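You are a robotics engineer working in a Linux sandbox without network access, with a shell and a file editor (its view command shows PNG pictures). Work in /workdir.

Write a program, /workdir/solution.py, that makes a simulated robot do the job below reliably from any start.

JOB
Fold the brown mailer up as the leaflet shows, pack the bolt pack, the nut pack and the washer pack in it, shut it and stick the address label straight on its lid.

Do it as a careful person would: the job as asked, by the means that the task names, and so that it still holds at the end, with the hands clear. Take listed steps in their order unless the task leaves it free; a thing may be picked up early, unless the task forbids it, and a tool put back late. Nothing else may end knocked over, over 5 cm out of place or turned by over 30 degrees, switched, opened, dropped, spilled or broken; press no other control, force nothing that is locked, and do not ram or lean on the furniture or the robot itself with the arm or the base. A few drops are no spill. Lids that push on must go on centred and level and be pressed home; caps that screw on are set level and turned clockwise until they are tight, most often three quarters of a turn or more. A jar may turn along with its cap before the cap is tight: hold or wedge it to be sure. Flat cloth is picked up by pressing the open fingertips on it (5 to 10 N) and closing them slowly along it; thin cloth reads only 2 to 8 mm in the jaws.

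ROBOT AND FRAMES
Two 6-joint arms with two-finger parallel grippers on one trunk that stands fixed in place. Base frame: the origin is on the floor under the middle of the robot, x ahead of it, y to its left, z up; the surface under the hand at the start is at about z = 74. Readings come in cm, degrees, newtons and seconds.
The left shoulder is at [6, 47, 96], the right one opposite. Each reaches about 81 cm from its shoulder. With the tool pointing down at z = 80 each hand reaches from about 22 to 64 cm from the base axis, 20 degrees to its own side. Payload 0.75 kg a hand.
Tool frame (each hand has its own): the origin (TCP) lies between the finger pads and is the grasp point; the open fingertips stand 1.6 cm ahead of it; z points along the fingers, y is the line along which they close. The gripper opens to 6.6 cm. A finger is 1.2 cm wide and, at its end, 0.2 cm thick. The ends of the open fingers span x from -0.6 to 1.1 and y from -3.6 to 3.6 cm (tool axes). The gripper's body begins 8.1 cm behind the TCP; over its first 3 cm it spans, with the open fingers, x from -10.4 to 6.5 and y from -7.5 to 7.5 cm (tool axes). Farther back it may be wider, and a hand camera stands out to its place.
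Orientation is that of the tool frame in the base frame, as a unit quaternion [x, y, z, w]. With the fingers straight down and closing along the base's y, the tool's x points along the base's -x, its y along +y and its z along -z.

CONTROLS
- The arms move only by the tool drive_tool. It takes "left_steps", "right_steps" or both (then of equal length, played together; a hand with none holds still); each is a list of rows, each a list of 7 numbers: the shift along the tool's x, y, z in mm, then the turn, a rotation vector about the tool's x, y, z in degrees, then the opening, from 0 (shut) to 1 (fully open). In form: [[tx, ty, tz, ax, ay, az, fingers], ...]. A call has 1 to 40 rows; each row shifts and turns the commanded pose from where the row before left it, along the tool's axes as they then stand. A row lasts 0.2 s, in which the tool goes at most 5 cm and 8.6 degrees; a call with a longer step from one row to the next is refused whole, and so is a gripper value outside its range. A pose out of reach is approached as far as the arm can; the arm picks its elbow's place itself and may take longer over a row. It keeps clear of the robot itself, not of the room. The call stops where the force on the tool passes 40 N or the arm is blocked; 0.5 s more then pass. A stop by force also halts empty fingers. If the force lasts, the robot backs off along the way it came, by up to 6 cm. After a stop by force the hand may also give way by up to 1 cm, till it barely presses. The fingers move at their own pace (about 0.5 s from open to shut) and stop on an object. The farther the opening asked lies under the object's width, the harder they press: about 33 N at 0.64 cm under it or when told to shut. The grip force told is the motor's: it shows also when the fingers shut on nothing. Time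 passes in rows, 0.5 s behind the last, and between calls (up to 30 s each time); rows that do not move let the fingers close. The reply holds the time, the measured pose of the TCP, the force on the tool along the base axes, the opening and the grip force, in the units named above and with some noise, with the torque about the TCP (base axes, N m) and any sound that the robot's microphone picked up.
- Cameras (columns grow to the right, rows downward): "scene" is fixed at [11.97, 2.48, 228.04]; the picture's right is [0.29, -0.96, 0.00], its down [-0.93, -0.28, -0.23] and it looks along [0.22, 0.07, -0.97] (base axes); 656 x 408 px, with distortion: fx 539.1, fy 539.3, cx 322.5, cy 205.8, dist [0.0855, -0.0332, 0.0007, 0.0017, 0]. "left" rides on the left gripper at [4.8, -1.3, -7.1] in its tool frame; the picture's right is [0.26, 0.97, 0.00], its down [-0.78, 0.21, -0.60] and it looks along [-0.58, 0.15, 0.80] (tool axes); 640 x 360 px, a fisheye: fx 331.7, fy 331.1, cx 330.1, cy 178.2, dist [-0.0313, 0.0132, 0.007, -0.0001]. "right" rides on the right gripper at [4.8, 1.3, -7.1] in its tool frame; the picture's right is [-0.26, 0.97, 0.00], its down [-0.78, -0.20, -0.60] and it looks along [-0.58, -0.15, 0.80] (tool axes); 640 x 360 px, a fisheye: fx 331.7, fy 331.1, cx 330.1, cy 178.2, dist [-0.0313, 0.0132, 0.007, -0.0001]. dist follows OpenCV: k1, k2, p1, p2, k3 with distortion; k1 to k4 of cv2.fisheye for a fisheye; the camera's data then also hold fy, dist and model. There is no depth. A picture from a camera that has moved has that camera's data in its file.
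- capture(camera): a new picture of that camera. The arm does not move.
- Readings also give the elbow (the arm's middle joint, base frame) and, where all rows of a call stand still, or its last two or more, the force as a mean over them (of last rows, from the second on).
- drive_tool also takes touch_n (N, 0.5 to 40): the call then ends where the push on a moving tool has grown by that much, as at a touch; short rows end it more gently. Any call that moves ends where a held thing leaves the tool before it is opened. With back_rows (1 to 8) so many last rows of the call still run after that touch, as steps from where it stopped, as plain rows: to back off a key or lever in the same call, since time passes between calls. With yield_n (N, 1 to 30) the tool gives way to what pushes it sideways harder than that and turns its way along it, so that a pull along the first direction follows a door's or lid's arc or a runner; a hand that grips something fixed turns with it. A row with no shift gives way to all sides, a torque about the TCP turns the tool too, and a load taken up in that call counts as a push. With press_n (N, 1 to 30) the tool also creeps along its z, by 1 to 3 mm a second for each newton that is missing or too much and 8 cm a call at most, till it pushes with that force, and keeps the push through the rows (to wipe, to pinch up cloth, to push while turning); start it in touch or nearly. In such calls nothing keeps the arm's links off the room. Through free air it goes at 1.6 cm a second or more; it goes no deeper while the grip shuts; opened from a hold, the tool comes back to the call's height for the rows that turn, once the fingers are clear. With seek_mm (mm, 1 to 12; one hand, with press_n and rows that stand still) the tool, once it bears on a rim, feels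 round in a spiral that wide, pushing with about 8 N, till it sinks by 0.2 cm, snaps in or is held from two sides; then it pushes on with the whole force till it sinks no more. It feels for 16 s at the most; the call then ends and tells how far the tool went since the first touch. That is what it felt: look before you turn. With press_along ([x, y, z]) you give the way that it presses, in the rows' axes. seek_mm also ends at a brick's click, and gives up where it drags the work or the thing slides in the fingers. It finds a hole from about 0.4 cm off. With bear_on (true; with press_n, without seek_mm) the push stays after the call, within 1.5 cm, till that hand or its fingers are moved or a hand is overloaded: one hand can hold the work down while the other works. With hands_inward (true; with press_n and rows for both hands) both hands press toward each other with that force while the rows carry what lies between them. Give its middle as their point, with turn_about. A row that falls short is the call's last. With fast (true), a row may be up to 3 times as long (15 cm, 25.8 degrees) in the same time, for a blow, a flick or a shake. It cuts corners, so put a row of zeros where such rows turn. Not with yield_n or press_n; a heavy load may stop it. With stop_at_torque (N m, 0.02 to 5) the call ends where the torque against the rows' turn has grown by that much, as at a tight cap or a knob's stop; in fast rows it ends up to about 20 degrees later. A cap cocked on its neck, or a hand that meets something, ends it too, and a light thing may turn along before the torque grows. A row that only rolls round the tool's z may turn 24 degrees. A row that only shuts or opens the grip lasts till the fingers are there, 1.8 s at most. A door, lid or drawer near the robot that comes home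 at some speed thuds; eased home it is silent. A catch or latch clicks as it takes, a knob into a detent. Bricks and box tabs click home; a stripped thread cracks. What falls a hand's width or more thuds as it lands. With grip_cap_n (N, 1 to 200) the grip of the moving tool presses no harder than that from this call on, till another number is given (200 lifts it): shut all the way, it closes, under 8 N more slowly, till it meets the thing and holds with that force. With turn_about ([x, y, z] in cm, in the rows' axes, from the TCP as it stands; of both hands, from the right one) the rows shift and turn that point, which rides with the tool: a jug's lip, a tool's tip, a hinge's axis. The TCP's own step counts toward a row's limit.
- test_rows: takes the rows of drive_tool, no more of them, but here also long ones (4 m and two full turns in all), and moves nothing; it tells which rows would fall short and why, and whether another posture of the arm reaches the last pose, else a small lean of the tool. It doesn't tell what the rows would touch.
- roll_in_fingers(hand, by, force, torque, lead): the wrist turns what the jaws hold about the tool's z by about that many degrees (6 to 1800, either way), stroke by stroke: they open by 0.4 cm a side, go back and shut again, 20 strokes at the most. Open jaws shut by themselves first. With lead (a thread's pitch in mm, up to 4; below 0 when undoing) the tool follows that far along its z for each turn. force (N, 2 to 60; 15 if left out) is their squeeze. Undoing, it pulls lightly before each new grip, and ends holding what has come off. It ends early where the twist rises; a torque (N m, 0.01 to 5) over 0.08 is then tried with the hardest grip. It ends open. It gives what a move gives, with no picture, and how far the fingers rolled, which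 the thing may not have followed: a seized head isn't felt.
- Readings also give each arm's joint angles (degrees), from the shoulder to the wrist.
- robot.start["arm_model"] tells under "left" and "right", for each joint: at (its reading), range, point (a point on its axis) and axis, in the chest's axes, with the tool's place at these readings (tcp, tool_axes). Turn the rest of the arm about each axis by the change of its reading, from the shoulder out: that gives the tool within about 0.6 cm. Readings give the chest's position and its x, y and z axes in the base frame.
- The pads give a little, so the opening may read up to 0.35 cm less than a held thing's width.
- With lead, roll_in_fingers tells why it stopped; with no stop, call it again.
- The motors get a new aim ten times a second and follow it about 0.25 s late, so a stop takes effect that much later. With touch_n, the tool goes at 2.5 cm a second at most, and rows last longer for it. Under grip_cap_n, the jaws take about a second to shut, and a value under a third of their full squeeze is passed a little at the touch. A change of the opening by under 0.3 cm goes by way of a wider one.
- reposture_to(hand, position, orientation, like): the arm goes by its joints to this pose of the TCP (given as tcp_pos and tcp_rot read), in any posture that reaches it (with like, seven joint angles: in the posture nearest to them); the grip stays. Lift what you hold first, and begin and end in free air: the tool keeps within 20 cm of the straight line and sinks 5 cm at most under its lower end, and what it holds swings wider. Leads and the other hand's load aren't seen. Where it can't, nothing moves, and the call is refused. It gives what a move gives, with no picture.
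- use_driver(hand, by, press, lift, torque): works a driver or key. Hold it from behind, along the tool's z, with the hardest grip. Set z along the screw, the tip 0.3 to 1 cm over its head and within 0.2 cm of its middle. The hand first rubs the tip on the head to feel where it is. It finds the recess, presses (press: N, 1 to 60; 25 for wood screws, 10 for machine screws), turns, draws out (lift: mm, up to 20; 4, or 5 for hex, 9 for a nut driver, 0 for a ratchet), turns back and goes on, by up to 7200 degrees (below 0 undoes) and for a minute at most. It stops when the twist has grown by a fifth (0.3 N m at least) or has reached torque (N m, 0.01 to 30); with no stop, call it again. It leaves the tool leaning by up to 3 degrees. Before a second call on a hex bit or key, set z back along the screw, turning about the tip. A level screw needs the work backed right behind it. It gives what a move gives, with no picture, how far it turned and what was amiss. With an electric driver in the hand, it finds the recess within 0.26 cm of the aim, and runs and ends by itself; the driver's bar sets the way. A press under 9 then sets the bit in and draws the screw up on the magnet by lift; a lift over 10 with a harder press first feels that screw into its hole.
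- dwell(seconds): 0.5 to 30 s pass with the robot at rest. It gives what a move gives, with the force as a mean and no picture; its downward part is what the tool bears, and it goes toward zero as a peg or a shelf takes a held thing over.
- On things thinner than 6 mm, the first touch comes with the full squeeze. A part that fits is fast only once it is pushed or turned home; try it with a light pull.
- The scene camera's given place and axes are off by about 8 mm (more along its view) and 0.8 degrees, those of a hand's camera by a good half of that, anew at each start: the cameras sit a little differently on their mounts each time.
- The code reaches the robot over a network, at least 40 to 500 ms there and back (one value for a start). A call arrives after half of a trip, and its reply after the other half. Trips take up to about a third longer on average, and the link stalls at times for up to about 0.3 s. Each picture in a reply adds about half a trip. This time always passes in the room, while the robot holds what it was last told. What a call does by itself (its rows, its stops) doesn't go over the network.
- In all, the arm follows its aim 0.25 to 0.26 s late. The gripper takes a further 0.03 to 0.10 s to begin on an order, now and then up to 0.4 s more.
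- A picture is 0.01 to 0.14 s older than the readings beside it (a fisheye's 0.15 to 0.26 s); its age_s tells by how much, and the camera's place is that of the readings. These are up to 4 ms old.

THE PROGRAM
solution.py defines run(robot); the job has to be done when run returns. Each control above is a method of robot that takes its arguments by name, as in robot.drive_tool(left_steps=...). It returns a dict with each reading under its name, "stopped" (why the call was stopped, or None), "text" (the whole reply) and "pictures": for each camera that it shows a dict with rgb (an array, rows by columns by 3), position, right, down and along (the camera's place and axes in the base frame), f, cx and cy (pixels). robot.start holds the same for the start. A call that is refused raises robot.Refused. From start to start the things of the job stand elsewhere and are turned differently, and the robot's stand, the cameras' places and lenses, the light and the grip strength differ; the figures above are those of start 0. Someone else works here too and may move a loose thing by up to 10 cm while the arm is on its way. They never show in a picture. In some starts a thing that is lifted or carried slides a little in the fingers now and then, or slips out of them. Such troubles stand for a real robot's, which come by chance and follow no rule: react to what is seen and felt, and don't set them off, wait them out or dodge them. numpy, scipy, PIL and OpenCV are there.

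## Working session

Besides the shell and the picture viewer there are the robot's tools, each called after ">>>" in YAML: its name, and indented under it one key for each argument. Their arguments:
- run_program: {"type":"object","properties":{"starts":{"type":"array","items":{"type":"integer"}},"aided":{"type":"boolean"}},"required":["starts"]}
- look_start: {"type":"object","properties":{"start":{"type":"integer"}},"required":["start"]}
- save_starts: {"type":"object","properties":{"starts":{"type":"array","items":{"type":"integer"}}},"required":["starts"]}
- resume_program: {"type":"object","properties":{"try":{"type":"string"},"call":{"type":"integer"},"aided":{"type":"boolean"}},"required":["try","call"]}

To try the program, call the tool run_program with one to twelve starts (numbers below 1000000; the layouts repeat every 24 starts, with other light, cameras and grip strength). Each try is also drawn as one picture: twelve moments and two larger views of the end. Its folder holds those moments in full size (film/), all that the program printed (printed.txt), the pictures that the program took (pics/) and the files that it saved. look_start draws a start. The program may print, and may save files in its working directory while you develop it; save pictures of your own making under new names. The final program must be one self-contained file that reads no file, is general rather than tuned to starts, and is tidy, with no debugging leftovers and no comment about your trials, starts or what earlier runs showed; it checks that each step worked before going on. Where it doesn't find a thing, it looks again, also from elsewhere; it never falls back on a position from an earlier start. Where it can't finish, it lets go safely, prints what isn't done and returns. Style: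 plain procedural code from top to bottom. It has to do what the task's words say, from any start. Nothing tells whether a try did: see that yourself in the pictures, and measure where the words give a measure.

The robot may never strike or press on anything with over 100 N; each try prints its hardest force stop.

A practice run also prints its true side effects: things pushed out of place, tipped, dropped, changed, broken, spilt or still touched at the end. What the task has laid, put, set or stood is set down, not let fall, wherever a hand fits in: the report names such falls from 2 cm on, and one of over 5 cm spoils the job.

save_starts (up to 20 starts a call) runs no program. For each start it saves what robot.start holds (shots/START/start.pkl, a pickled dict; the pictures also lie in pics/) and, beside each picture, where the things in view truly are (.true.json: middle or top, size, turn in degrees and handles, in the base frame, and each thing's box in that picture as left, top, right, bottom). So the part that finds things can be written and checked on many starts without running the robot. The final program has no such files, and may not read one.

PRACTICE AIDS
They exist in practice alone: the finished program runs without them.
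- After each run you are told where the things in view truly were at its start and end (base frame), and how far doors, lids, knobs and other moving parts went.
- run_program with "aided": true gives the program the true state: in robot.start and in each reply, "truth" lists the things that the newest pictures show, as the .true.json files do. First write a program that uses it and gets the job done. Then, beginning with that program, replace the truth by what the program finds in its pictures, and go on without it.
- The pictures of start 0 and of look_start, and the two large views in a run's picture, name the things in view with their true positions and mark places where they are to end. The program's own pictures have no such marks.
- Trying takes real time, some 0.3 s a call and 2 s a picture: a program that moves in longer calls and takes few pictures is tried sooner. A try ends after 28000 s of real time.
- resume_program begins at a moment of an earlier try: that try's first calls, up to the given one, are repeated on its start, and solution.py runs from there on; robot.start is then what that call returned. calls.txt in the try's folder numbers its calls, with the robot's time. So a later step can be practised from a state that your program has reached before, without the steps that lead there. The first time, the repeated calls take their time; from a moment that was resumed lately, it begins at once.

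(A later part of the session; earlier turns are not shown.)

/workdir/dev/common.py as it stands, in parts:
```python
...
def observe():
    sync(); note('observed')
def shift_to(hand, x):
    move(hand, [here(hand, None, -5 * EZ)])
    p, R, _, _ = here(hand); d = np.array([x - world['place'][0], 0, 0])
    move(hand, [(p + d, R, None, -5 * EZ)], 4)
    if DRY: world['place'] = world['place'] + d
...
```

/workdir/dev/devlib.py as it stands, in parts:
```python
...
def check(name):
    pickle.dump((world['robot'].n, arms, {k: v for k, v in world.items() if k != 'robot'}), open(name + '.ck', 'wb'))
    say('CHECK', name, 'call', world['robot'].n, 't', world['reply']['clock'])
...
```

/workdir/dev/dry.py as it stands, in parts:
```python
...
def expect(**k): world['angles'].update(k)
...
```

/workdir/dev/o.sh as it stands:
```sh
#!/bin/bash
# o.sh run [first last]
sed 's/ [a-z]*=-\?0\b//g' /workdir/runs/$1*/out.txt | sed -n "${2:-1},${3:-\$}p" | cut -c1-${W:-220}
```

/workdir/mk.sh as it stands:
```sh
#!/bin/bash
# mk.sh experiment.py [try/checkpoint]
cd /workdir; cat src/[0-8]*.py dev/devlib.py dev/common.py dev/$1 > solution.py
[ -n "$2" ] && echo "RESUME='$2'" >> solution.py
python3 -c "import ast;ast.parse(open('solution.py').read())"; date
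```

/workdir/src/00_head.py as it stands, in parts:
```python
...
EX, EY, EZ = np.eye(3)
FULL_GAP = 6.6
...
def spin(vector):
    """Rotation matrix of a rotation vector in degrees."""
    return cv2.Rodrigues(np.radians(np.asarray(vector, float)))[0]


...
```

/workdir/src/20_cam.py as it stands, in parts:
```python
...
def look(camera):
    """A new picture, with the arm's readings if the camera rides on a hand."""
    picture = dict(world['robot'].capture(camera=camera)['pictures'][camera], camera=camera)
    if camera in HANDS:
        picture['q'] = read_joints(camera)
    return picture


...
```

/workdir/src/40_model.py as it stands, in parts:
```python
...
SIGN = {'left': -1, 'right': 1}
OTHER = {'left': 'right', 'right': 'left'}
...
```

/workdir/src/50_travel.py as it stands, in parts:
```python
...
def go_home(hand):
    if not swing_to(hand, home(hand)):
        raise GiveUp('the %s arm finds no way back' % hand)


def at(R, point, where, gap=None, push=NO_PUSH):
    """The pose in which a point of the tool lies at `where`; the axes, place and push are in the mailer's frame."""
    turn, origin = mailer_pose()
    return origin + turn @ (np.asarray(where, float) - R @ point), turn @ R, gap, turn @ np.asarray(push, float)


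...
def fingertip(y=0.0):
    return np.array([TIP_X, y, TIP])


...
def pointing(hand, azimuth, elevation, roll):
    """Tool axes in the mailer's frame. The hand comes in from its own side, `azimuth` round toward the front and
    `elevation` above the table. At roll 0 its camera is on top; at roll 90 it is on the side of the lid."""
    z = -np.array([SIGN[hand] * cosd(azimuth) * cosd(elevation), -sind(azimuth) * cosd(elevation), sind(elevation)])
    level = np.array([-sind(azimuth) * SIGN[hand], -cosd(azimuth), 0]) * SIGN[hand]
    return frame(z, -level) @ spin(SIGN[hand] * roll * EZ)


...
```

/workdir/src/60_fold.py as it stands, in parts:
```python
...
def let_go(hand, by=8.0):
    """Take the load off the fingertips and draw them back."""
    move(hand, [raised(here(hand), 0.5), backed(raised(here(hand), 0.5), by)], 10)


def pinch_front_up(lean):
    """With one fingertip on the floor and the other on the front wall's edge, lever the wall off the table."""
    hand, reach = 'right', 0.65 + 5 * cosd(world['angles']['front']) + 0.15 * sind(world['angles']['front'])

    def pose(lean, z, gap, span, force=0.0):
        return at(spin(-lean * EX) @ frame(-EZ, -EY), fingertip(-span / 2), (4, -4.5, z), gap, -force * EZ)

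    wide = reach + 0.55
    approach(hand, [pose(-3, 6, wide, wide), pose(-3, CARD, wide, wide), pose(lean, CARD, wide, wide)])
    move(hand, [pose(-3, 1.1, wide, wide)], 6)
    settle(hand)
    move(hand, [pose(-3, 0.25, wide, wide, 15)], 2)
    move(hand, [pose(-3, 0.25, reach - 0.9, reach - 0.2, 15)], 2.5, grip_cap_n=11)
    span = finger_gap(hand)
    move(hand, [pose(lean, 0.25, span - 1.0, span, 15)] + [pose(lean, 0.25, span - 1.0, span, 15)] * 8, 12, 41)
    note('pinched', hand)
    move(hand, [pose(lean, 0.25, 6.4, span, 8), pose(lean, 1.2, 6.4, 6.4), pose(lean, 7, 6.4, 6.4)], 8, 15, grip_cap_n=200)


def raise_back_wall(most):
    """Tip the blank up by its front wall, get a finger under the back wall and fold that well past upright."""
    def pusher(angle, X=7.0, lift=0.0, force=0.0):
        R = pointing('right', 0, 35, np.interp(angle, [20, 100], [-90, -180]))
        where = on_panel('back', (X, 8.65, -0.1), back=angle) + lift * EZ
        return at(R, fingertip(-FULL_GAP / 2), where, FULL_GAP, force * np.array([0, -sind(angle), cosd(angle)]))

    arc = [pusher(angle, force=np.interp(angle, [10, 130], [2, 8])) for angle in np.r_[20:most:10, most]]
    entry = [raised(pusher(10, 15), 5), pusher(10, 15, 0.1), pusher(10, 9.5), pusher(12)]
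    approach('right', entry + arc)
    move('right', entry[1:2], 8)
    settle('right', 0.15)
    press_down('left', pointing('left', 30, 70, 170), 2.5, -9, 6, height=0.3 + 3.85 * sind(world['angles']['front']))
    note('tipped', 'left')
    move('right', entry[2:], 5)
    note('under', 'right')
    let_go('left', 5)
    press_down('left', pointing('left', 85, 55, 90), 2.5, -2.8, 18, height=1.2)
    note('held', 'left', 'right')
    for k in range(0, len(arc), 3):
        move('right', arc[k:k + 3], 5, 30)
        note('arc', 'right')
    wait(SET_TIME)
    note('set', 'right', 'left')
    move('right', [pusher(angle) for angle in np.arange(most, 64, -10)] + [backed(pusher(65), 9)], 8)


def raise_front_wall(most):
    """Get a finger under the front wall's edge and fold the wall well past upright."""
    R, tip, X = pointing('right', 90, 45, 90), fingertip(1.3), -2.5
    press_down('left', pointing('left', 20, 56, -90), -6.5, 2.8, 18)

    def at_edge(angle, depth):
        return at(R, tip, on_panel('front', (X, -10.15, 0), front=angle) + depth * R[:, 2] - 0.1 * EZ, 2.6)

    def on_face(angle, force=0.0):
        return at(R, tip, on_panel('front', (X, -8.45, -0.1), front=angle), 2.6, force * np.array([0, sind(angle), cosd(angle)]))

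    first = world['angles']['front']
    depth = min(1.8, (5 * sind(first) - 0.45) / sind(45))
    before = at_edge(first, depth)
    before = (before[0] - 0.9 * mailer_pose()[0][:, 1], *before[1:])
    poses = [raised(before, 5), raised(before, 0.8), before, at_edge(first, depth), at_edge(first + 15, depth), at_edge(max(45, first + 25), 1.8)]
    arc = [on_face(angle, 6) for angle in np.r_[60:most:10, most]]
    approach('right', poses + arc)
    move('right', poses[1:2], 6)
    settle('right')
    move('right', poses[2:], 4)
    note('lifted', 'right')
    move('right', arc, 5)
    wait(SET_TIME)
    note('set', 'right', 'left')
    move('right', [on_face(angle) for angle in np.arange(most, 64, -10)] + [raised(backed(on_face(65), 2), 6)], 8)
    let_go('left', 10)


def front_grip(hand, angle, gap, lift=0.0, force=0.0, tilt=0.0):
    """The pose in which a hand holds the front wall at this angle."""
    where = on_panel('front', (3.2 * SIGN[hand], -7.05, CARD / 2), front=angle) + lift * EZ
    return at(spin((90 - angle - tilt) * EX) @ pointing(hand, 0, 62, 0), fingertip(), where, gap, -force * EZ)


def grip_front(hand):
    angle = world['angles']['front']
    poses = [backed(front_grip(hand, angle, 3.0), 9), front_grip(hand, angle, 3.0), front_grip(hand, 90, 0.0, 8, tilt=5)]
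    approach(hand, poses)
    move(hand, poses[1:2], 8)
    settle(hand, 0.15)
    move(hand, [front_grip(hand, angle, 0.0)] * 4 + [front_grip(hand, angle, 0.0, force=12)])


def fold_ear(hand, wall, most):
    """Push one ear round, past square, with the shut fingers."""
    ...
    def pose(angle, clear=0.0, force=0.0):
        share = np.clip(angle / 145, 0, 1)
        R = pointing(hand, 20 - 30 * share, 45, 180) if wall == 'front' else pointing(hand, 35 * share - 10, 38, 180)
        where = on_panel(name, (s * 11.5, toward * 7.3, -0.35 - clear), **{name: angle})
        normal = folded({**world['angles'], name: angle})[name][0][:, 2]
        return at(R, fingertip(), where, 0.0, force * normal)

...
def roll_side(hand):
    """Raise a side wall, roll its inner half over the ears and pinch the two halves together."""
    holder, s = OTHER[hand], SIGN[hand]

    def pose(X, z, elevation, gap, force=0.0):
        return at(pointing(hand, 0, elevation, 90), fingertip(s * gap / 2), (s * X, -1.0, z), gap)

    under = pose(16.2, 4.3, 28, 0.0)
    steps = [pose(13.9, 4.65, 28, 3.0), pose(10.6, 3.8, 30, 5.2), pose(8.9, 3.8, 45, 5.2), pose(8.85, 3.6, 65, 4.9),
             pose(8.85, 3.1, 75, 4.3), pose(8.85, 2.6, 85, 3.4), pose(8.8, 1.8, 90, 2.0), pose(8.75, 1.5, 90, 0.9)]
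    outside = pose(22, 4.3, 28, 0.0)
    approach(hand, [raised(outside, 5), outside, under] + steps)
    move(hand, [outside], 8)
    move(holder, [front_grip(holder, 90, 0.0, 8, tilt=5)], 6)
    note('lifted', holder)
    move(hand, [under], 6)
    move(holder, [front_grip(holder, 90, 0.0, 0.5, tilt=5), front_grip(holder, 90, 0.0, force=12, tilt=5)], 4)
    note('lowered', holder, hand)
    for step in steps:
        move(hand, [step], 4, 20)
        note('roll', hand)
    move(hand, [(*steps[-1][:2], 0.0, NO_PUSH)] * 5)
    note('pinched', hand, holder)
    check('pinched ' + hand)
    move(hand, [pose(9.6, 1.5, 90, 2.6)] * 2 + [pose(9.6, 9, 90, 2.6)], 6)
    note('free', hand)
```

```bash
cd /workdir; python3 - <<'EOF'
s=open('src/60_fold.py').read()
s=s.replace("def pinch_front_up(lean):","def pinch_front_up(hand, lean):").replace("    hand, reach = 'right', 0.65","    reach = 0.65").replace("(4, -4.5, z)","(4 * SIGN[hand], -4.5, z)")
a=s.index("def raise_back_wall"); b=s.index("def front_grip")
t=s[a:b].replace("(most):","(hand, most):").replace("'right'","hand").replace("'left'","holder")
t=t.replace('''upright."""
    def pusher''','''upright."""
    holder, s = OTHER[hand], SIGN[hand]

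    def pusher''').replace("(X, 8.65, -0.1)","(s * X, 8.65, -0.1)").replace("fingertip(-FULL_GAP / 2)","fingertip(-s * FULL_GAP / 2)").replace("pointing(hand, 0, 35,","pointing(hand, 0, np.interp(angle, [20, 100], [40, 36]),")
t=t.replace("170), 2.5, -9","170), 2.5 * s, -9").replace("90), 2.5, -2.8","90), 2.5 * s, -2.8").replace("pusher(10, 9.5)","pusher(10, 10.3)")
t=t.replace("    R, tip, X = pointing(hand, 90, 45, 90), fingertip(1.3), -2.5","    holder, s = OTHER[hand], SIGN[hand]\n    R, tip, X = pointing(hand, 90, 45, 90), fingertip(1.3 * s), -2.5 * s").replace("-90), -6.5, 2.8","-90), -6.5 * s, 2.8")
s=s[:a]+t+s[b:]
s=s.replace("return at(pointing(hand, 0, elevation, 90), fingertip(s * gap / 2), (s * X, -1.0, z), gap)","R = spin(np.interp(elevation, [30, 80], [0, 16]) * EX) @ pointing(hand, 0, elevation, -90)\n        return at(R, fingertip(-s * gap / 2), (s * X, -0.5, z), gap)")
s=s.replace("under = pose(16.2, 4.3, 28, 0.0)","under = pose(15.8, 6.3, 30, 0.0)").replace("pose(13.9, 4.65, 28, 3.0)","pose(13.2, 5.0, 30, 3.0)").replace("pose(22, 4.3, 28, 0.0)","pose(21, 6.3, 30, 0.0)").replace("front_grip(holder, 90, 0.0, 8, tilt=5)","front_grip(holder, 90, 0.0, 11, tilt=5)").replace("front_grip(hand, 90, 0.0, 8, tilt=5)","front_grip(hand, 90, 0.0, 11, tilt=5)")
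open('src/60_fold.py','w').write(s)
EOF
cat > dev/e12.py <<'EOF'
def main(robot):
    for lean in (22, 24):
        pinch_front_up('left', lean); observe(); expect(front=14)
    check('pinched')
    raise_back_wall('left', 132); expect(back=77); observe()
    shift_to('right', 43); let_go('right'); observe(); check('back')
    raise_front_wall('left', 132); expect(front=77); observe(); check('front')
    go_home('left'); grip_front('right'); observe()
    for wall in ('front', 'back'): fold_ear('left', wall, 145); expect(**{'left %s ear' % wall: 85}); observe()
    check('ears')
    roll_side('left'); look('left')
EOF
python3 dev/dry.py e12.py 41 2>&1
```

```text
l swing_to pinch_front_up 17 [ 58  39  78  -3  61 150] q4min 60 
l swing_to pinch_front_up 5 [ 58  39  78  -3  61 150] q4min 60 
l swing_to raise_back_wall 20 [ 22  40  89  66  51 -23] q4min 51 
r swing_to raise_back_wall 13 [63 31 89 -2 40 -6] q4min 39 
r swing_to raise_back_wall 7 [ 72  42  77 -41  54   1] q4min 39 
r swing_to raise_front_wall 19 [ 36  30 102  46  26  18] q4min 26 
l swing_to raise_front_wall 17 [ 76  47  76 -54  58  16] q4min 50 
l swing_to go_home 15 [25 -5 95  0 85  0] q4min 62 
r swing_to grip_front 10 [ 49  20 111  26  21 114] q4min 21 
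r grip_front grip_front 7 [ 51  37 101  32  15 108] q4min 15 front 0.1 right front ear 0.7
l swing_to fold_ear 17 [ 36  17 136 -64 -26  36] q4min 1 
l swing_to fold_ear 5 [  16   47   80 -120  -64   61] q4min 44 
l swing_to roll_side 26 [ 11  27 115  78  60 -46] q4min 0 
r roll_side roll_side 10 [ 45  30  85  30  51 120] q4min 19 front 0.2
r roll_side roll_side 17 [ 45  42  88  38  39 108] q4min 38 front -0.6 right front ear 0.2
l roll_side roll_side 2 [ 52  44  81 -17  47  63] q4min 44 left front ear 0.6
l roll_side roll_side 1 [ 52  43  82 -17  46  63] q4min 45 left front ear 0.4
l roll_side roll_side 5 [ 52  43  82 -17  46  63] q4min 45 left front ear -0.0
time 144.6
```

```bash
cd /workdir; sed -i 's/frame(-EZ, -EY), fingertip(-span \/ 2)/frame(-EZ, -SIGN[hand] * EY), fingertip(-SIGN[hand] * span \/ 2)/' src/60_fold.py; ./mk.sh e12.py 015_start20/cal
```

```text
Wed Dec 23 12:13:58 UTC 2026
```

>>> resume_program:
  try: "015_start20"
  call: 27
  aided: true

```text
start 20: the program ran to its end; ended at 153 s after 57 calls; force stops 0; side effects: none; picture: runs/022_start20/film.png
truly, at the start (base frame, cm): brown mailer middle [40.9, -0.7, 74.1], turned -88.0 degrees; bolt pack middle [57.6, 14.9, 75.0], turned 19.0 degrees; brown mailer inside top [41.3, -0.7, 74.3], turned -88.0 degrees; nut pack middle [45.2, 23.0, 74.9], turned 88.0 degrees; washer pack middle [64.6, 41.4, 74.9], turned 117.0 degrees; address label middle [50.4, -29.4, 81.5], turned -93.0 degrees; brown mailer right front ear middle [33.7, -11.4, 74.1], turned to -0.0 degrees (shut 90.0, open 0.0); brown mailer front wall middle [33.3, -0.9, 74.1], turned to 0.0 degrees (shut 90.0, open 0.0); brown mailer left front ear middle [33.1, 9.5, 74.1], turned to -0.0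 degrees (shut 90.0, open 0.0); brown mailer right outer wall middle [41.2, -11.8, 74.1], turned to -0.0 degrees (shut 90.0, open 0.0); brown mailer left inner wall middle [40.4, 16.0, 74.1], turned to 0.0 degrees (shut 90.0, open 0.0); brown mailer left wall top middle [40.5, 13.2, 74.1], turned to -0.0 degrees (shut 90.0, open 0.0); brown mailer right wall top middle [41.3, -14.6, 74.1], turned to -0.0 degrees (shut 90.0, open 0.0); brown mailer left outer wall middle [40.6, 10.4, 74.1], turned to -0.0 degrees (shut 90.0, open 0.0); brown mailer right inner wall middle [41.3, -17.4, 74.1], turned to 0.0 degrees (shut 90.0, open 0.0); brown mailer right back ear middle [48.7, -11.0, 74.1], turned to 0.0 degrees (shut 90.0, open 0.0)
truly, at the end (base frame, cm): brown mailer middle [43.0, -1.8, 74.2], turned -99.0 degrees; bolt pack middle [57.6, 14.9, 75.0], turned 19.0 degrees; brown mailer inside top [43.4, -1.9, 74.3], turned -99.0 degrees; nut pack middle [45.2, 23.0, 74.9], turned 88.0 degrees; washer pack middle [64.6, 41.4, 74.9], turned 117.0 degrees; address label middle [50.4, -29.4, 81.5], turned -93.0 degrees; brown mailer right wall top middle [40.8, -15.6, 74.2], turned to 0.8 degrees (shut 90.0, open 0.0); brown mailer right outer wall middle [41.3, -12.8, 74.2], turned to 0.3 degrees (shut 90.0, open 0.0); brown mailer right inner wall middle [40.4, -18.3, 74.3], turned to 0.6 degrees (shut 90.0, open 0.0); brown mailer right front ear middle [35.5, -11.2, 76.4], turned to 1.3 degrees (shut 90.0, open 0.0); brown mailer right back ear middle [48.8, -13.3, 74.2], turned to 0.1 degrees (shut 90.0, open 0.0); brown mailer front wall middle [37.0, -0.9, 76.5], turned to 69.4 degrees (shut 90.0, open 0.0); brown mailer back wall middle [50.5, -3.0, 74.2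], turned to 0.0 degrees (shut 90.0, open 0.0); brown mailer right lid wing middle [56.6, -13.3, 74.2], turned to 0.0 degrees (shut 90.0, open 0.0); label feeder middle [54.9, -29.7, 77.7], turned -93.0 degrees; brown mailer lid middle [57.9, -4.1, 74.2], turned to -0.0 degrees (shut 90.0, open 0.0)
truly, parts that move: brown mailer right front ear turns from 90 (shut) to 0 (open) degrees: -0 at the start, -0 to 1.4 on the way, 1.3 at the end; brown mailer front wall turns from 90 (shut) to 0 (open) degrees: 0 at the start, 0 to 121.6 on the way, 69.4 at the end; brown mailer left front ear turns from 90 (shut) to 0 (open) degrees: -0 at the start, -0 to 0.1 on the way, 0.1 at the end; brown mailer right outer wall turns from 90 (shut) to 0 (open) degrees: -0 at the start, -0 to 1 on the way, 0.3 at the end; brown mailer left inner wall turns from 90 (shut) to 0 (open) degrees: 0 at the start, 0 to 0 on the way, -0 at the end; brown mailer left wall top turns from 90 (shut) to 0 (open) degrees: -0 at the start, -0 to -0 on the way, 0 at the end; brown mailer right wall top turns from 90 (shut) to 0 (open) degrees: -0 at the start, -0.1 to 0.8 on the way, 0.8 at the end; brown mailer left outer wall turns from 90 (shut) to 0 (open) degrees: -0 at the start, -0 to 0.9 on the way, 0.5 at the end
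 "solution.py", line 1064, in approach
    try: _approach(hand, poses)
         ~~~~~~~~~^^^^^^^^^^^^^
  File "solution.py", line 729, in approach
    raise GiveUp('the %s hand finds no way to %s' % (hand, np.round(poses[0][0], 1)))
<run_path>.GiveUp: the right hand finds no way to [33.3 -8.6 84.7]
```

```bash
cd /workdir; dev/o.sh 022
```

```text
35 t57 pinched l lag[-0.41 -0.   -0.22] F[-2.9, 1.3, 15.1] g4.75 | ([41.0, -0.8, 74.1], -88.0, 0) fw=25
36 t59 observed  | ([41.6, -1.0, 74.2], -89.0, 0) fw=8 low=1
42 t69 pinched l lag[-0.26 -0.08 -0.25] F[-0.9, -0.1, 18.8] g4.97 | ([41.5, -1.1, 74.1], -89.0, 0) fw=36 low=1
43 t71 observed  | ([41.9, -1.2, 74.2], -90.0, 0) fw=14 low=1
CHECK pinched call 43 t 71.0
52 t86 tipped r lag[-0.1  -0.01 -0.11] F[-2.6, -7.6, 10.0] g0.00 | ([41.9, -1.2, 75.1], -90.0, 10) fw=10 low=1
53 t88 under l lag[ 0.46  0.34 -0.07] F[-9.5, 6.8, 3.5] g6.45 | ([41.7, -1.5, 75.4], -92.0, 14) fw=14 lbe=14 low=1
59 t97 held r lag[-0.14 -0.27 -0.2 ] F[-7.4, -10.3, 27.5] g0.00 l lag[ 0.04 -0.13 -0.29] F[-4.4, 3.4, -0.3] g6.48 | ([41.1, -2.6, 74.1], -92.0, 0) fw=14 bw=7 lbe=37 rfe=1
60 t99 arc l lag[ 0.02  0.33 -0.77] F[13.3, -3.4, -11.0] g6.51 | ([41.1, -2.6, 74.1], -92.0, 0) fw=14 bw=12 lbe=65 rfe=1
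61 t100 arc l lag[-1.42 -1.2  -0.05] F[9.6, -4.5, -6.3] g6.43 | ([41.1, -2.6, 74.1], -92.0, 0) fw=14 bw=1 lbe=113 rfe=1 row=1
62 t102 arc l lag[-2.54 -1.34 -0.69] F[8.1, -4.4, -6.8] g6.43 | ([41.1, -2.6, 74.1], -92.0, 0) fw=14 lbe=57 rfe=1 row=1
63 t104 arc l lag[-2.79 -1.07 -1.28] F[8.1, -4.3, -5.9] g6.43 | ([41.1, -2.5, 74.1], -92.0, 0) fw=14 lbe=57 rfe=1 row=1
64 t104 arc l lag[-2.65 -1.07 -1.28] F[5.4, -3.3, -5.4] g6.43 | ([41.1, -2.5, 74.1], -92.0, 0) fw=14 lbe=57 rfe=1 row=1
65 t109 set l lag[-2.71 -1.1  -1.25] F[4.8, -2.9, -3.1] g6.43 r lag[-0.08 -0.2  -0.2 ] F[-5.6, -8.4, 26.3] g0.00 | ([41.1, -2.5, 74.1], -92.0, 0) fw=14 lbe=57 rfe=1 row=1
66 t113 observed  | ([41.1, -2.5, 74.1], -92.0, 0) fw=14 lbe=50 rfe=1 row=1
69 t117 observed  | ([41.9, -2.1, 74.1], -92.0, 0) fw=14 lbe=50 rfe=1
CHECK back call 69 t 117.1
79 t137 lifted l lag[-1.07 -0.39 -0.68] F[-4.4, 2.6, -6.7] g2.70 | ([42.0, -2.0, 74.2], -92.0, 0) fw=31 rfe=1 rwt=1 riw=1
81 t144 set l lag[0.58 0.37 0.16] F[-7.6, 6.2, 5.1] g2.62 r lag[ 0.18  0.08 -0.21] F[-1.1, -0.6, 17.5] g0.00 | ([43.2, -1.7, 74.1], -99.0, 0) fw=122 rfe=1 rwt=1 riw=1
83 t150 observed  | ([43.0, -1.8, 74.2], -99.0, 0) fw=69 rfe=1 rwt=1 riw=1
CHECK front call 83 t 149.6
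  pose 0 [(array([ 57,  18, 117, 154, -12,  -5]), (np.float64(4.822431929096691), 'front'))]
  pose 1 [(array([  56,   35,  106,  -42,    7, -170]), (np.float64(1.2007216773269875), 'table')), (array([ 56,  35, 106, 138,  -7,  10]), (np.float64(1.2006923471695417), 'table'))]
  pose 2 [(array([ 45,  27,  90,  28,  45, 128]), (np.float64(7.993111939371941), 'right front ear')), (array([  45,   27,   90, -152,  -45,  -52]), (np.float64(7.9931153702177955), 'right front ear'))]
  fit []
Traceback (most recent call last):
  File "solution.py", line 1000, in run
    try: main(px)
         ~~~~^^^^
  File "solution.py", line 1077, in main
    go_home('left'); grip_front('right'); observe()
                     ~~~~~~~~~~^^^^^^^^^
  File "solution.py", line 892, in grip_front
    approach(hand, poses)
    ~~~~~~~~^^^^^^^^^^^^^
  File "solution.py", line 1064, in approach
    try: _approach(hand, poses)
         ~~~~~~~~~^^^^^^^^^^^^^
  File "solution.py", line 729, in approach
    raise GiveUp('the %s hand finds no way to %s' % (hand, np.round(poses[0][0], 1)))
<run_path>.GiveUp: the right hand finds no way to [33.3 -8.6 84.7]
```

```bash
cd /workdir && ls && wc -l src/* dev/* && cat mk.sh && cat src/00_head.py src/10_arm.py
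```

```text
dev
mk.sh
pics
runs
shots
solution.py
src
start0
v
    81 src/00_head.py
   191 src/10_arm.py
    65 src/20_cam.py
   198 src/30_blank.py
   108 src/40_model.py
   133 src/50_travel.py
   172 src/60_fold.py
  3265 dev/a1.pkl
    23 dev/a1.py
    37 dev/a2.py
    28 dev/a3.py
    39 dev/cam.py
    66 dev/common.py
    55 dev/devlib.py
    27 dev/dry.py
    26 dev/e1.py
    40 dev/e10.py
    10 dev/e11.py
    11 dev/e12.py
    25 dev/e2.py
    29 dev/e3.py
    22 dev/e4.py
    36 dev/e5.py
    36 dev/e6.py
    31 dev/e7.py
    37 dev/e8.py
    39 dev/e9.py
    45 dev/flat.py
    15 dev/kin.py
    69 dev/lib0.py
    15 dev/mont.py
     3 dev/o.sh
    22 dev/off.py
    32 dev/opt.py
    23 dev/t1.py
  5054 total
#!/bin/bash
# mk.sh experiment.py [try/checkpoint]
cd /workdir; cat src/[0-8]*.py dev/devlib.py dev/common.py dev/$1 > solution.py
[ -n "$2" ] && echo "RESUME='$2'" >> solution.py
python3 -c "import ast;ast.parse(open('solution.py').read())"; date
"""Fold the brown mailer, pack the three packs, shut it and label it.

Lengths are in cm and angles in degrees. The mailer's frame has its origin on the table under the middle
of the mailer's floor, X to the mailer's right, Y toward its lid and Z up.
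"""
import cv2
import numpy as np
from scipy.ndimage import distance_transform_edt, map_coordinates
from scipy.spatial.transform import Rotation

HANDS = ('left', 'right')
JOINTS = [0, 1, 3, 4, 5, 6]
EX, EY, EZ = np.eye(3)
FULL_GAP = 6.6
TIP = 1.7                       # fingertips ahead of the TCP
TIP_X = 0.22                    # middle of a fingertip along the tool's x
FRICTION = np.array([0.14, 0.62, 0.34, 0.06, 0.04, 0.22])     # dead band of each joint
GIVE = np.array([1.0, 0.25, 0.22, 1.5, 0.5, 3.0])             # of each joint per N m of load
SAG = np.array([0.0, 0.17, 0.155, 1.2, 0.4, 0.0])             # of each joint per N m of the arm's weight

world = {}                      # the robot, its last reply and what is known of the things
arms = {}                       # for each hand: its model, its calibration and its commanded pose


class GiveUp(Exception):
    """A step could not be done."""


# ---------------------------------------------------------------- geometry

def unit(v):
    v = np.asarray(v, float)
    return v / np.linalg.norm(v)


def spin(vector):
    """Rotation matrix of a rotation vector in degrees."""
    return cv2.Rodrigues(np.radians(np.asarray(vector, float)))[0]


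def spin_of(matrix):
    return np.degrees(Rotation.from_matrix(matrix).as_rotvec())


def frame(z, y):
    """Axes with this z and with y as near as may be to the one given."""
    z = unit(z)
    y = unit(y - z * (np.asarray(y, float) @ z))
    return np.column_stack([np.cross(y, z), y, z])


def wrap(angle, period=360.0):
    return (angle + period / 2) % period - period / 2


def sind(angle):
    return np.sin(np.radians(angle))


def cosd(angle):
    return np.cos(np.radians(angle))


def robust_fit(misses, x, spread, scales, centre=None, weight=1.0):
    """Gauss-Newton on misses(x), discounting those beyond each scale in turn; x is held near centre by spread."""
    x = np.array(x, float)
    spread = np.asarray(spread, float)
    centre = x.copy() if centre is None else centre
    steps = np.minimum(0.05 * spread, 0.03)
    for scale in scales:
        now = misses(x)
        J = np.column_stack([(misses(x + step * unit_step) - now) / step for step, unit_step in zip(steps, np.eye(len(x)))])
        change = np.zeros(len(x))
        for _ in range(3):
            weights = weight / scale ** 2 / (1 + ((now + J @ change) / scale) ** 2)
            normal = J.T @ (J * weights[:, None]) + np.diag(spread ** -2.0)
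            change = -np.linalg.solve(normal, J.T @ (weights * now) + (x - centre) / spread ** 2)
        x += change
    return x


# ---------------------------------------------------------------- arms

def chain(hand, q):
    """Joint points, joint axes, TCP and tool axes at the joint angles q."""
    arm = arms[hand]
    turn, shift = np.eye(3), np.zeros(3)
    points, axes = [], []
    for point, axis, angle in zip(arm['points'], arm['axes'], q - arm['at']):
        points.append(turn @ point + shift)
        axes.append(turn @ axis)
        step = spin(axis * angle)
        shift = turn @ (point - step @ point) + shift
        turn = turn @ step
    return np.array(points), np.array(axes), turn @ arm['tcp'] + shift, turn @ arm['tool']


def solve(hand, p, R, q):
    """The joint angles near q that give this pose, or None."""
    q = np.array(q, float)
    for _ in range(60):
        points, axes, now_p, now_R = chain(hand, q)
        error = np.r_[p - now_p, 20 * np.radians(spin_of(R @ now_R.T))]
        if np.linalg.norm(error) < 0.003:
            limits = arms[hand]['limits']
            read = q - arms[hand]['offsets']
            inside = np.all(read > limits[:, 0] + 2) and np.all(read < limits[:, 1] - 2)
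            return q if inside and read[2] > 24 else None
        J = np.vstack([np.cross(axes, now_p - points).T, 20 * axes.T])
        step = np.degrees(np.linalg.solve(J.T @ J + 0.05 * np.eye(6), J.T @ error))
        q += step * min(1.0, 20 / (np.abs(step).max() + 1e-9))
    return None


def sag(hand, q):
    """How far each joint hangs past its command under the arm's own weight."""
    points, axes, p, R = chain(hand, q)
    masses = ((0.4 * points[1] + 0.6 * points[2], 0.8, 2), (0.5 * (points[2] + points[4]), 0.75, 3),
              (0.6 * points[4] + 0.4 * p - 1.2 * R[:, 0], 0.75, 6))
    torque = np.zeros(6)
    for centre, mass, count in masses:
        torque[:count] += np.sum(np.cross(centre - points[:count], -0.098 * mass * EZ) * axes[:count], axis=1)
    return SAG * torque


def read_joints(hand):
    """The joint readings, refined by the finer reading of the TCP."""
    reply = world['reply']
    q = np.array(reply[hand + '_joint angles'], float)[JOINTS]
    points, axes, p, _ = chain(hand, q)
    J = np.radians(np.cross(axes, p - points).T)
    return q + J.T @ np.linalg.solve(J @ J.T + 0.01 * np.eye(3), np.array(reply[hand + '_tcp_pos']) - p)


def joints(hand):
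    return read_joints(hand) + arms[hand]['offsets']


def tool_pose(hand):
    """Where the tool truly is."""
    return chain(hand, joints(hand))[2:]


def finger_gap(hand):
    return world['reply'][hand + '_finger_gap']


def set_up_arms(robot):
    world.clear()
    world.update(robot=robot, reply=robot.start, table=74.0)
    chest = np.array(robot.start['chest position'], float)
    chest_axes = np.array(robot.start['chest axes'], float)
    for hand in HANDS:
        model = robot.start['arm_model'][hand]
        axes = np.array(model['axis'], float)[JOINTS] @ chest_axes
        arms[hand] = dict(points=np.array(model['point'], float)[JOINTS] @ chest_axes + chest,
                          axes=axes / np.linalg.norm(axes, axis=1, keepdims=True),
                          at=np.array(model['at'], float)[JOINTS], limits=np.array(model['range'], float)[JOINTS],
                          tcp=np.array(model['tcp'], float) @ chest_axes + chest,
                          tool=Rotation.from_matrix((np.array(model['tool_axes']) @ chest_axes).T).as_matrix(),
                          offsets=np.zeros(6), mount=np.zeros(6), bias=np.zeros(6), lead=np.zeros(6), opening=1.0,
                          push=np.zeros(3))
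        arms[hand]['aim'] = read_joints(hand)
    for hand in HANDS:
        anchor(hand)


def anchor(hand):
    """Give the hand, in free air, an absolute command, so that its commanded pose is known."""
    arm = arms[hand]
    q = read_joints(hand)
    p, R = chain(hand, q - sag(hand, q))[2:]
    world['reply'] = world['robot'].reposture_to(
        hand=hand, position=p.tolist(), orientation=Rotation.from_matrix(R).as_quat().tolist(),
        like=list(world['reply'][hand + '_joint angles']))
    arm.update(command=(p, R), aim=joints(hand), bias=np.zeros(6), lead=np.zeros(6))


def give(hand, q, push):
    """How far past q each joint must be sent for the fingertips to push with this force."""
    points, axes, p, R = chain(hand, q)
    return GIVE * (np.cross(axes, p + TIP * R[:, 2] - points) @ push) / 100


def rows_for(hand, route):
    """Rows that take the hand through these (true joint angles, opening, push), allowing for sag and friction."""
    arm = arms[hand]
    rows = []
    for q, opening, push in route:
        change = q - arm['aim']
        arm['lead'] = np.clip(arm['lead'] + 12 * change * FRICTION, -FRICTION, FRICTION)
        goal_p, goal_R = chain(hand, q - arm['offsets'] + arm['lead'] + arm['bias'] + give(hand, q, push) - sag(hand, q))[2:]
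        p, R = arm['command']
        shift, turn = R.T @ (goal_p - p), spin_of(R.T @ goal_R)
        shift *= min(1.0, 4.9 / (np.linalg.norm(shift) + 1e-9))
        turn *= min(1.0, 8.4 / (np.linalg.norm(turn) + 1e-9))
        rows.append([*(10 * shift).tolist(), *turn.tolist(), float(np.clip(opening, 0, 1))])
        arm.update(command=(p + R @ shift, R @ spin(turn)), aim=q, opening=opening, push=push)
    return rows


def play(routes, **options):
    """Play a route for one hand or for both. Returns why it was stopped, or None."""
    length = max(len(route) for route in routes.values())
    routes = {hand: route + route[-1:] * (length - len(route)) for hand, route in routes.items()}
    for first in range(0, length, 40):
        steps = {hand + '_steps': rows_for(hand, route[first:first + 40]) for hand, route in routes.items()}
        world['reply'] = world['robot'].drive_tool(**steps, **options)
        if world['reply']['stopped']:
            for hand in routes:
                q = read_joints(hand)
                arms[hand].update(command=chain(hand, q - sag(hand, q))[2:], aim=joints(hand), lead=np.zeros(6),
                                  bias=np.zeros(6), push=np.zeros(3))
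            return world['reply']['stopped']
    return None


def plan(hand, poses, speed=12.0, turn_speed=35.0, start=None):
    """A route along straight lines through the poses (TCP, axes, gap or None, push), at cm/s and degrees/s."""
    q, opening, push = start or standing(hand)
    route = []
    for goal_p, goal_R, gap, goal_push in poses:
        p, R = chain(hand, q)[2:]
        turn = spin_of(R.T @ goal_R)
        first_opening, goal_opening = opening, opening if gap is None else gap / FULL_GAP
        first_push = push
        count = int(np.ceil(max(np.linalg.norm(goal_p - p) / speed, np.linalg.norm(turn) / turn_speed,
                                np.linalg.norm(goal_push - push) / 20, 0.1) / 0.2 - 0.01))
        for k in np.arange(1, count + 1) / count:
            last, q = q, solve(hand, p + k * (goal_p - p), R @ spin(k * turn), q)
            if q is None or np.abs(q - last).max() > 45:
                raise GiveUp('the %s hand cannot reach %s' % (hand, np.round(goal_p, 1)))
            opening, push = first_opening + k * (goal_opening - first_opening), first_push + k * (goal_push - first_push)
            route.append((q, opening, push))
    return route


def standing(hand):
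    return arms[hand]['aim'], arms[hand]['opening'], arms[hand]['push']


def swing_route(hand, first, last, gap):
    """A route straight through the joints' angles."""
    poses = [chain(hand, first + k * (last - first))[2:] for k in np.linspace(0, 1, 13)]
    need = max(max(np.linalg.norm(b[0] - a[0]) / 4.0, np.linalg.norm(spin_of(a[1].T @ b[1])) / 7.6)
               for a, b in zip(poses, poses[1:]))
    count = max(2, int(np.ceil(12 * need)))
    return [(first + k / count * (last - first), gap / FULL_GAP, np.zeros(3)) for k in range(1, count + 1)]


def move(hand, poses, speed=12.0, turn_speed=35.0, **options):
    return play({hand: plan(hand, poses, speed, turn_speed)}, **options)


def lag(hand):
    """How far the TCP lies from where it was sent."""
    return tool_pose(hand)[0] - chain(hand, arms[hand]['aim'])[2]


def settle(hand, tolerance=0.12, tries=3):
    """In free air, trim the command until the hand stands where it was sent."""
    arm = arms[hand]
    for _ in range(tries):
        if np.linalg.norm(lag(hand)) < tolerance:
            return
        error = arm['aim'] - joints(hand)
        lead = np.clip(arm['lead'] + 12 * error * FRICTION, -FRICTION, FRICTION)
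        arm['bias'] = np.clip(arm['bias'] + np.where(lead * arm['lead'] > 0, 0.8, 0.4) * error, -2, 2)
        arm['lead'] = lead
        play({hand: [standing(hand)] * 2})
```

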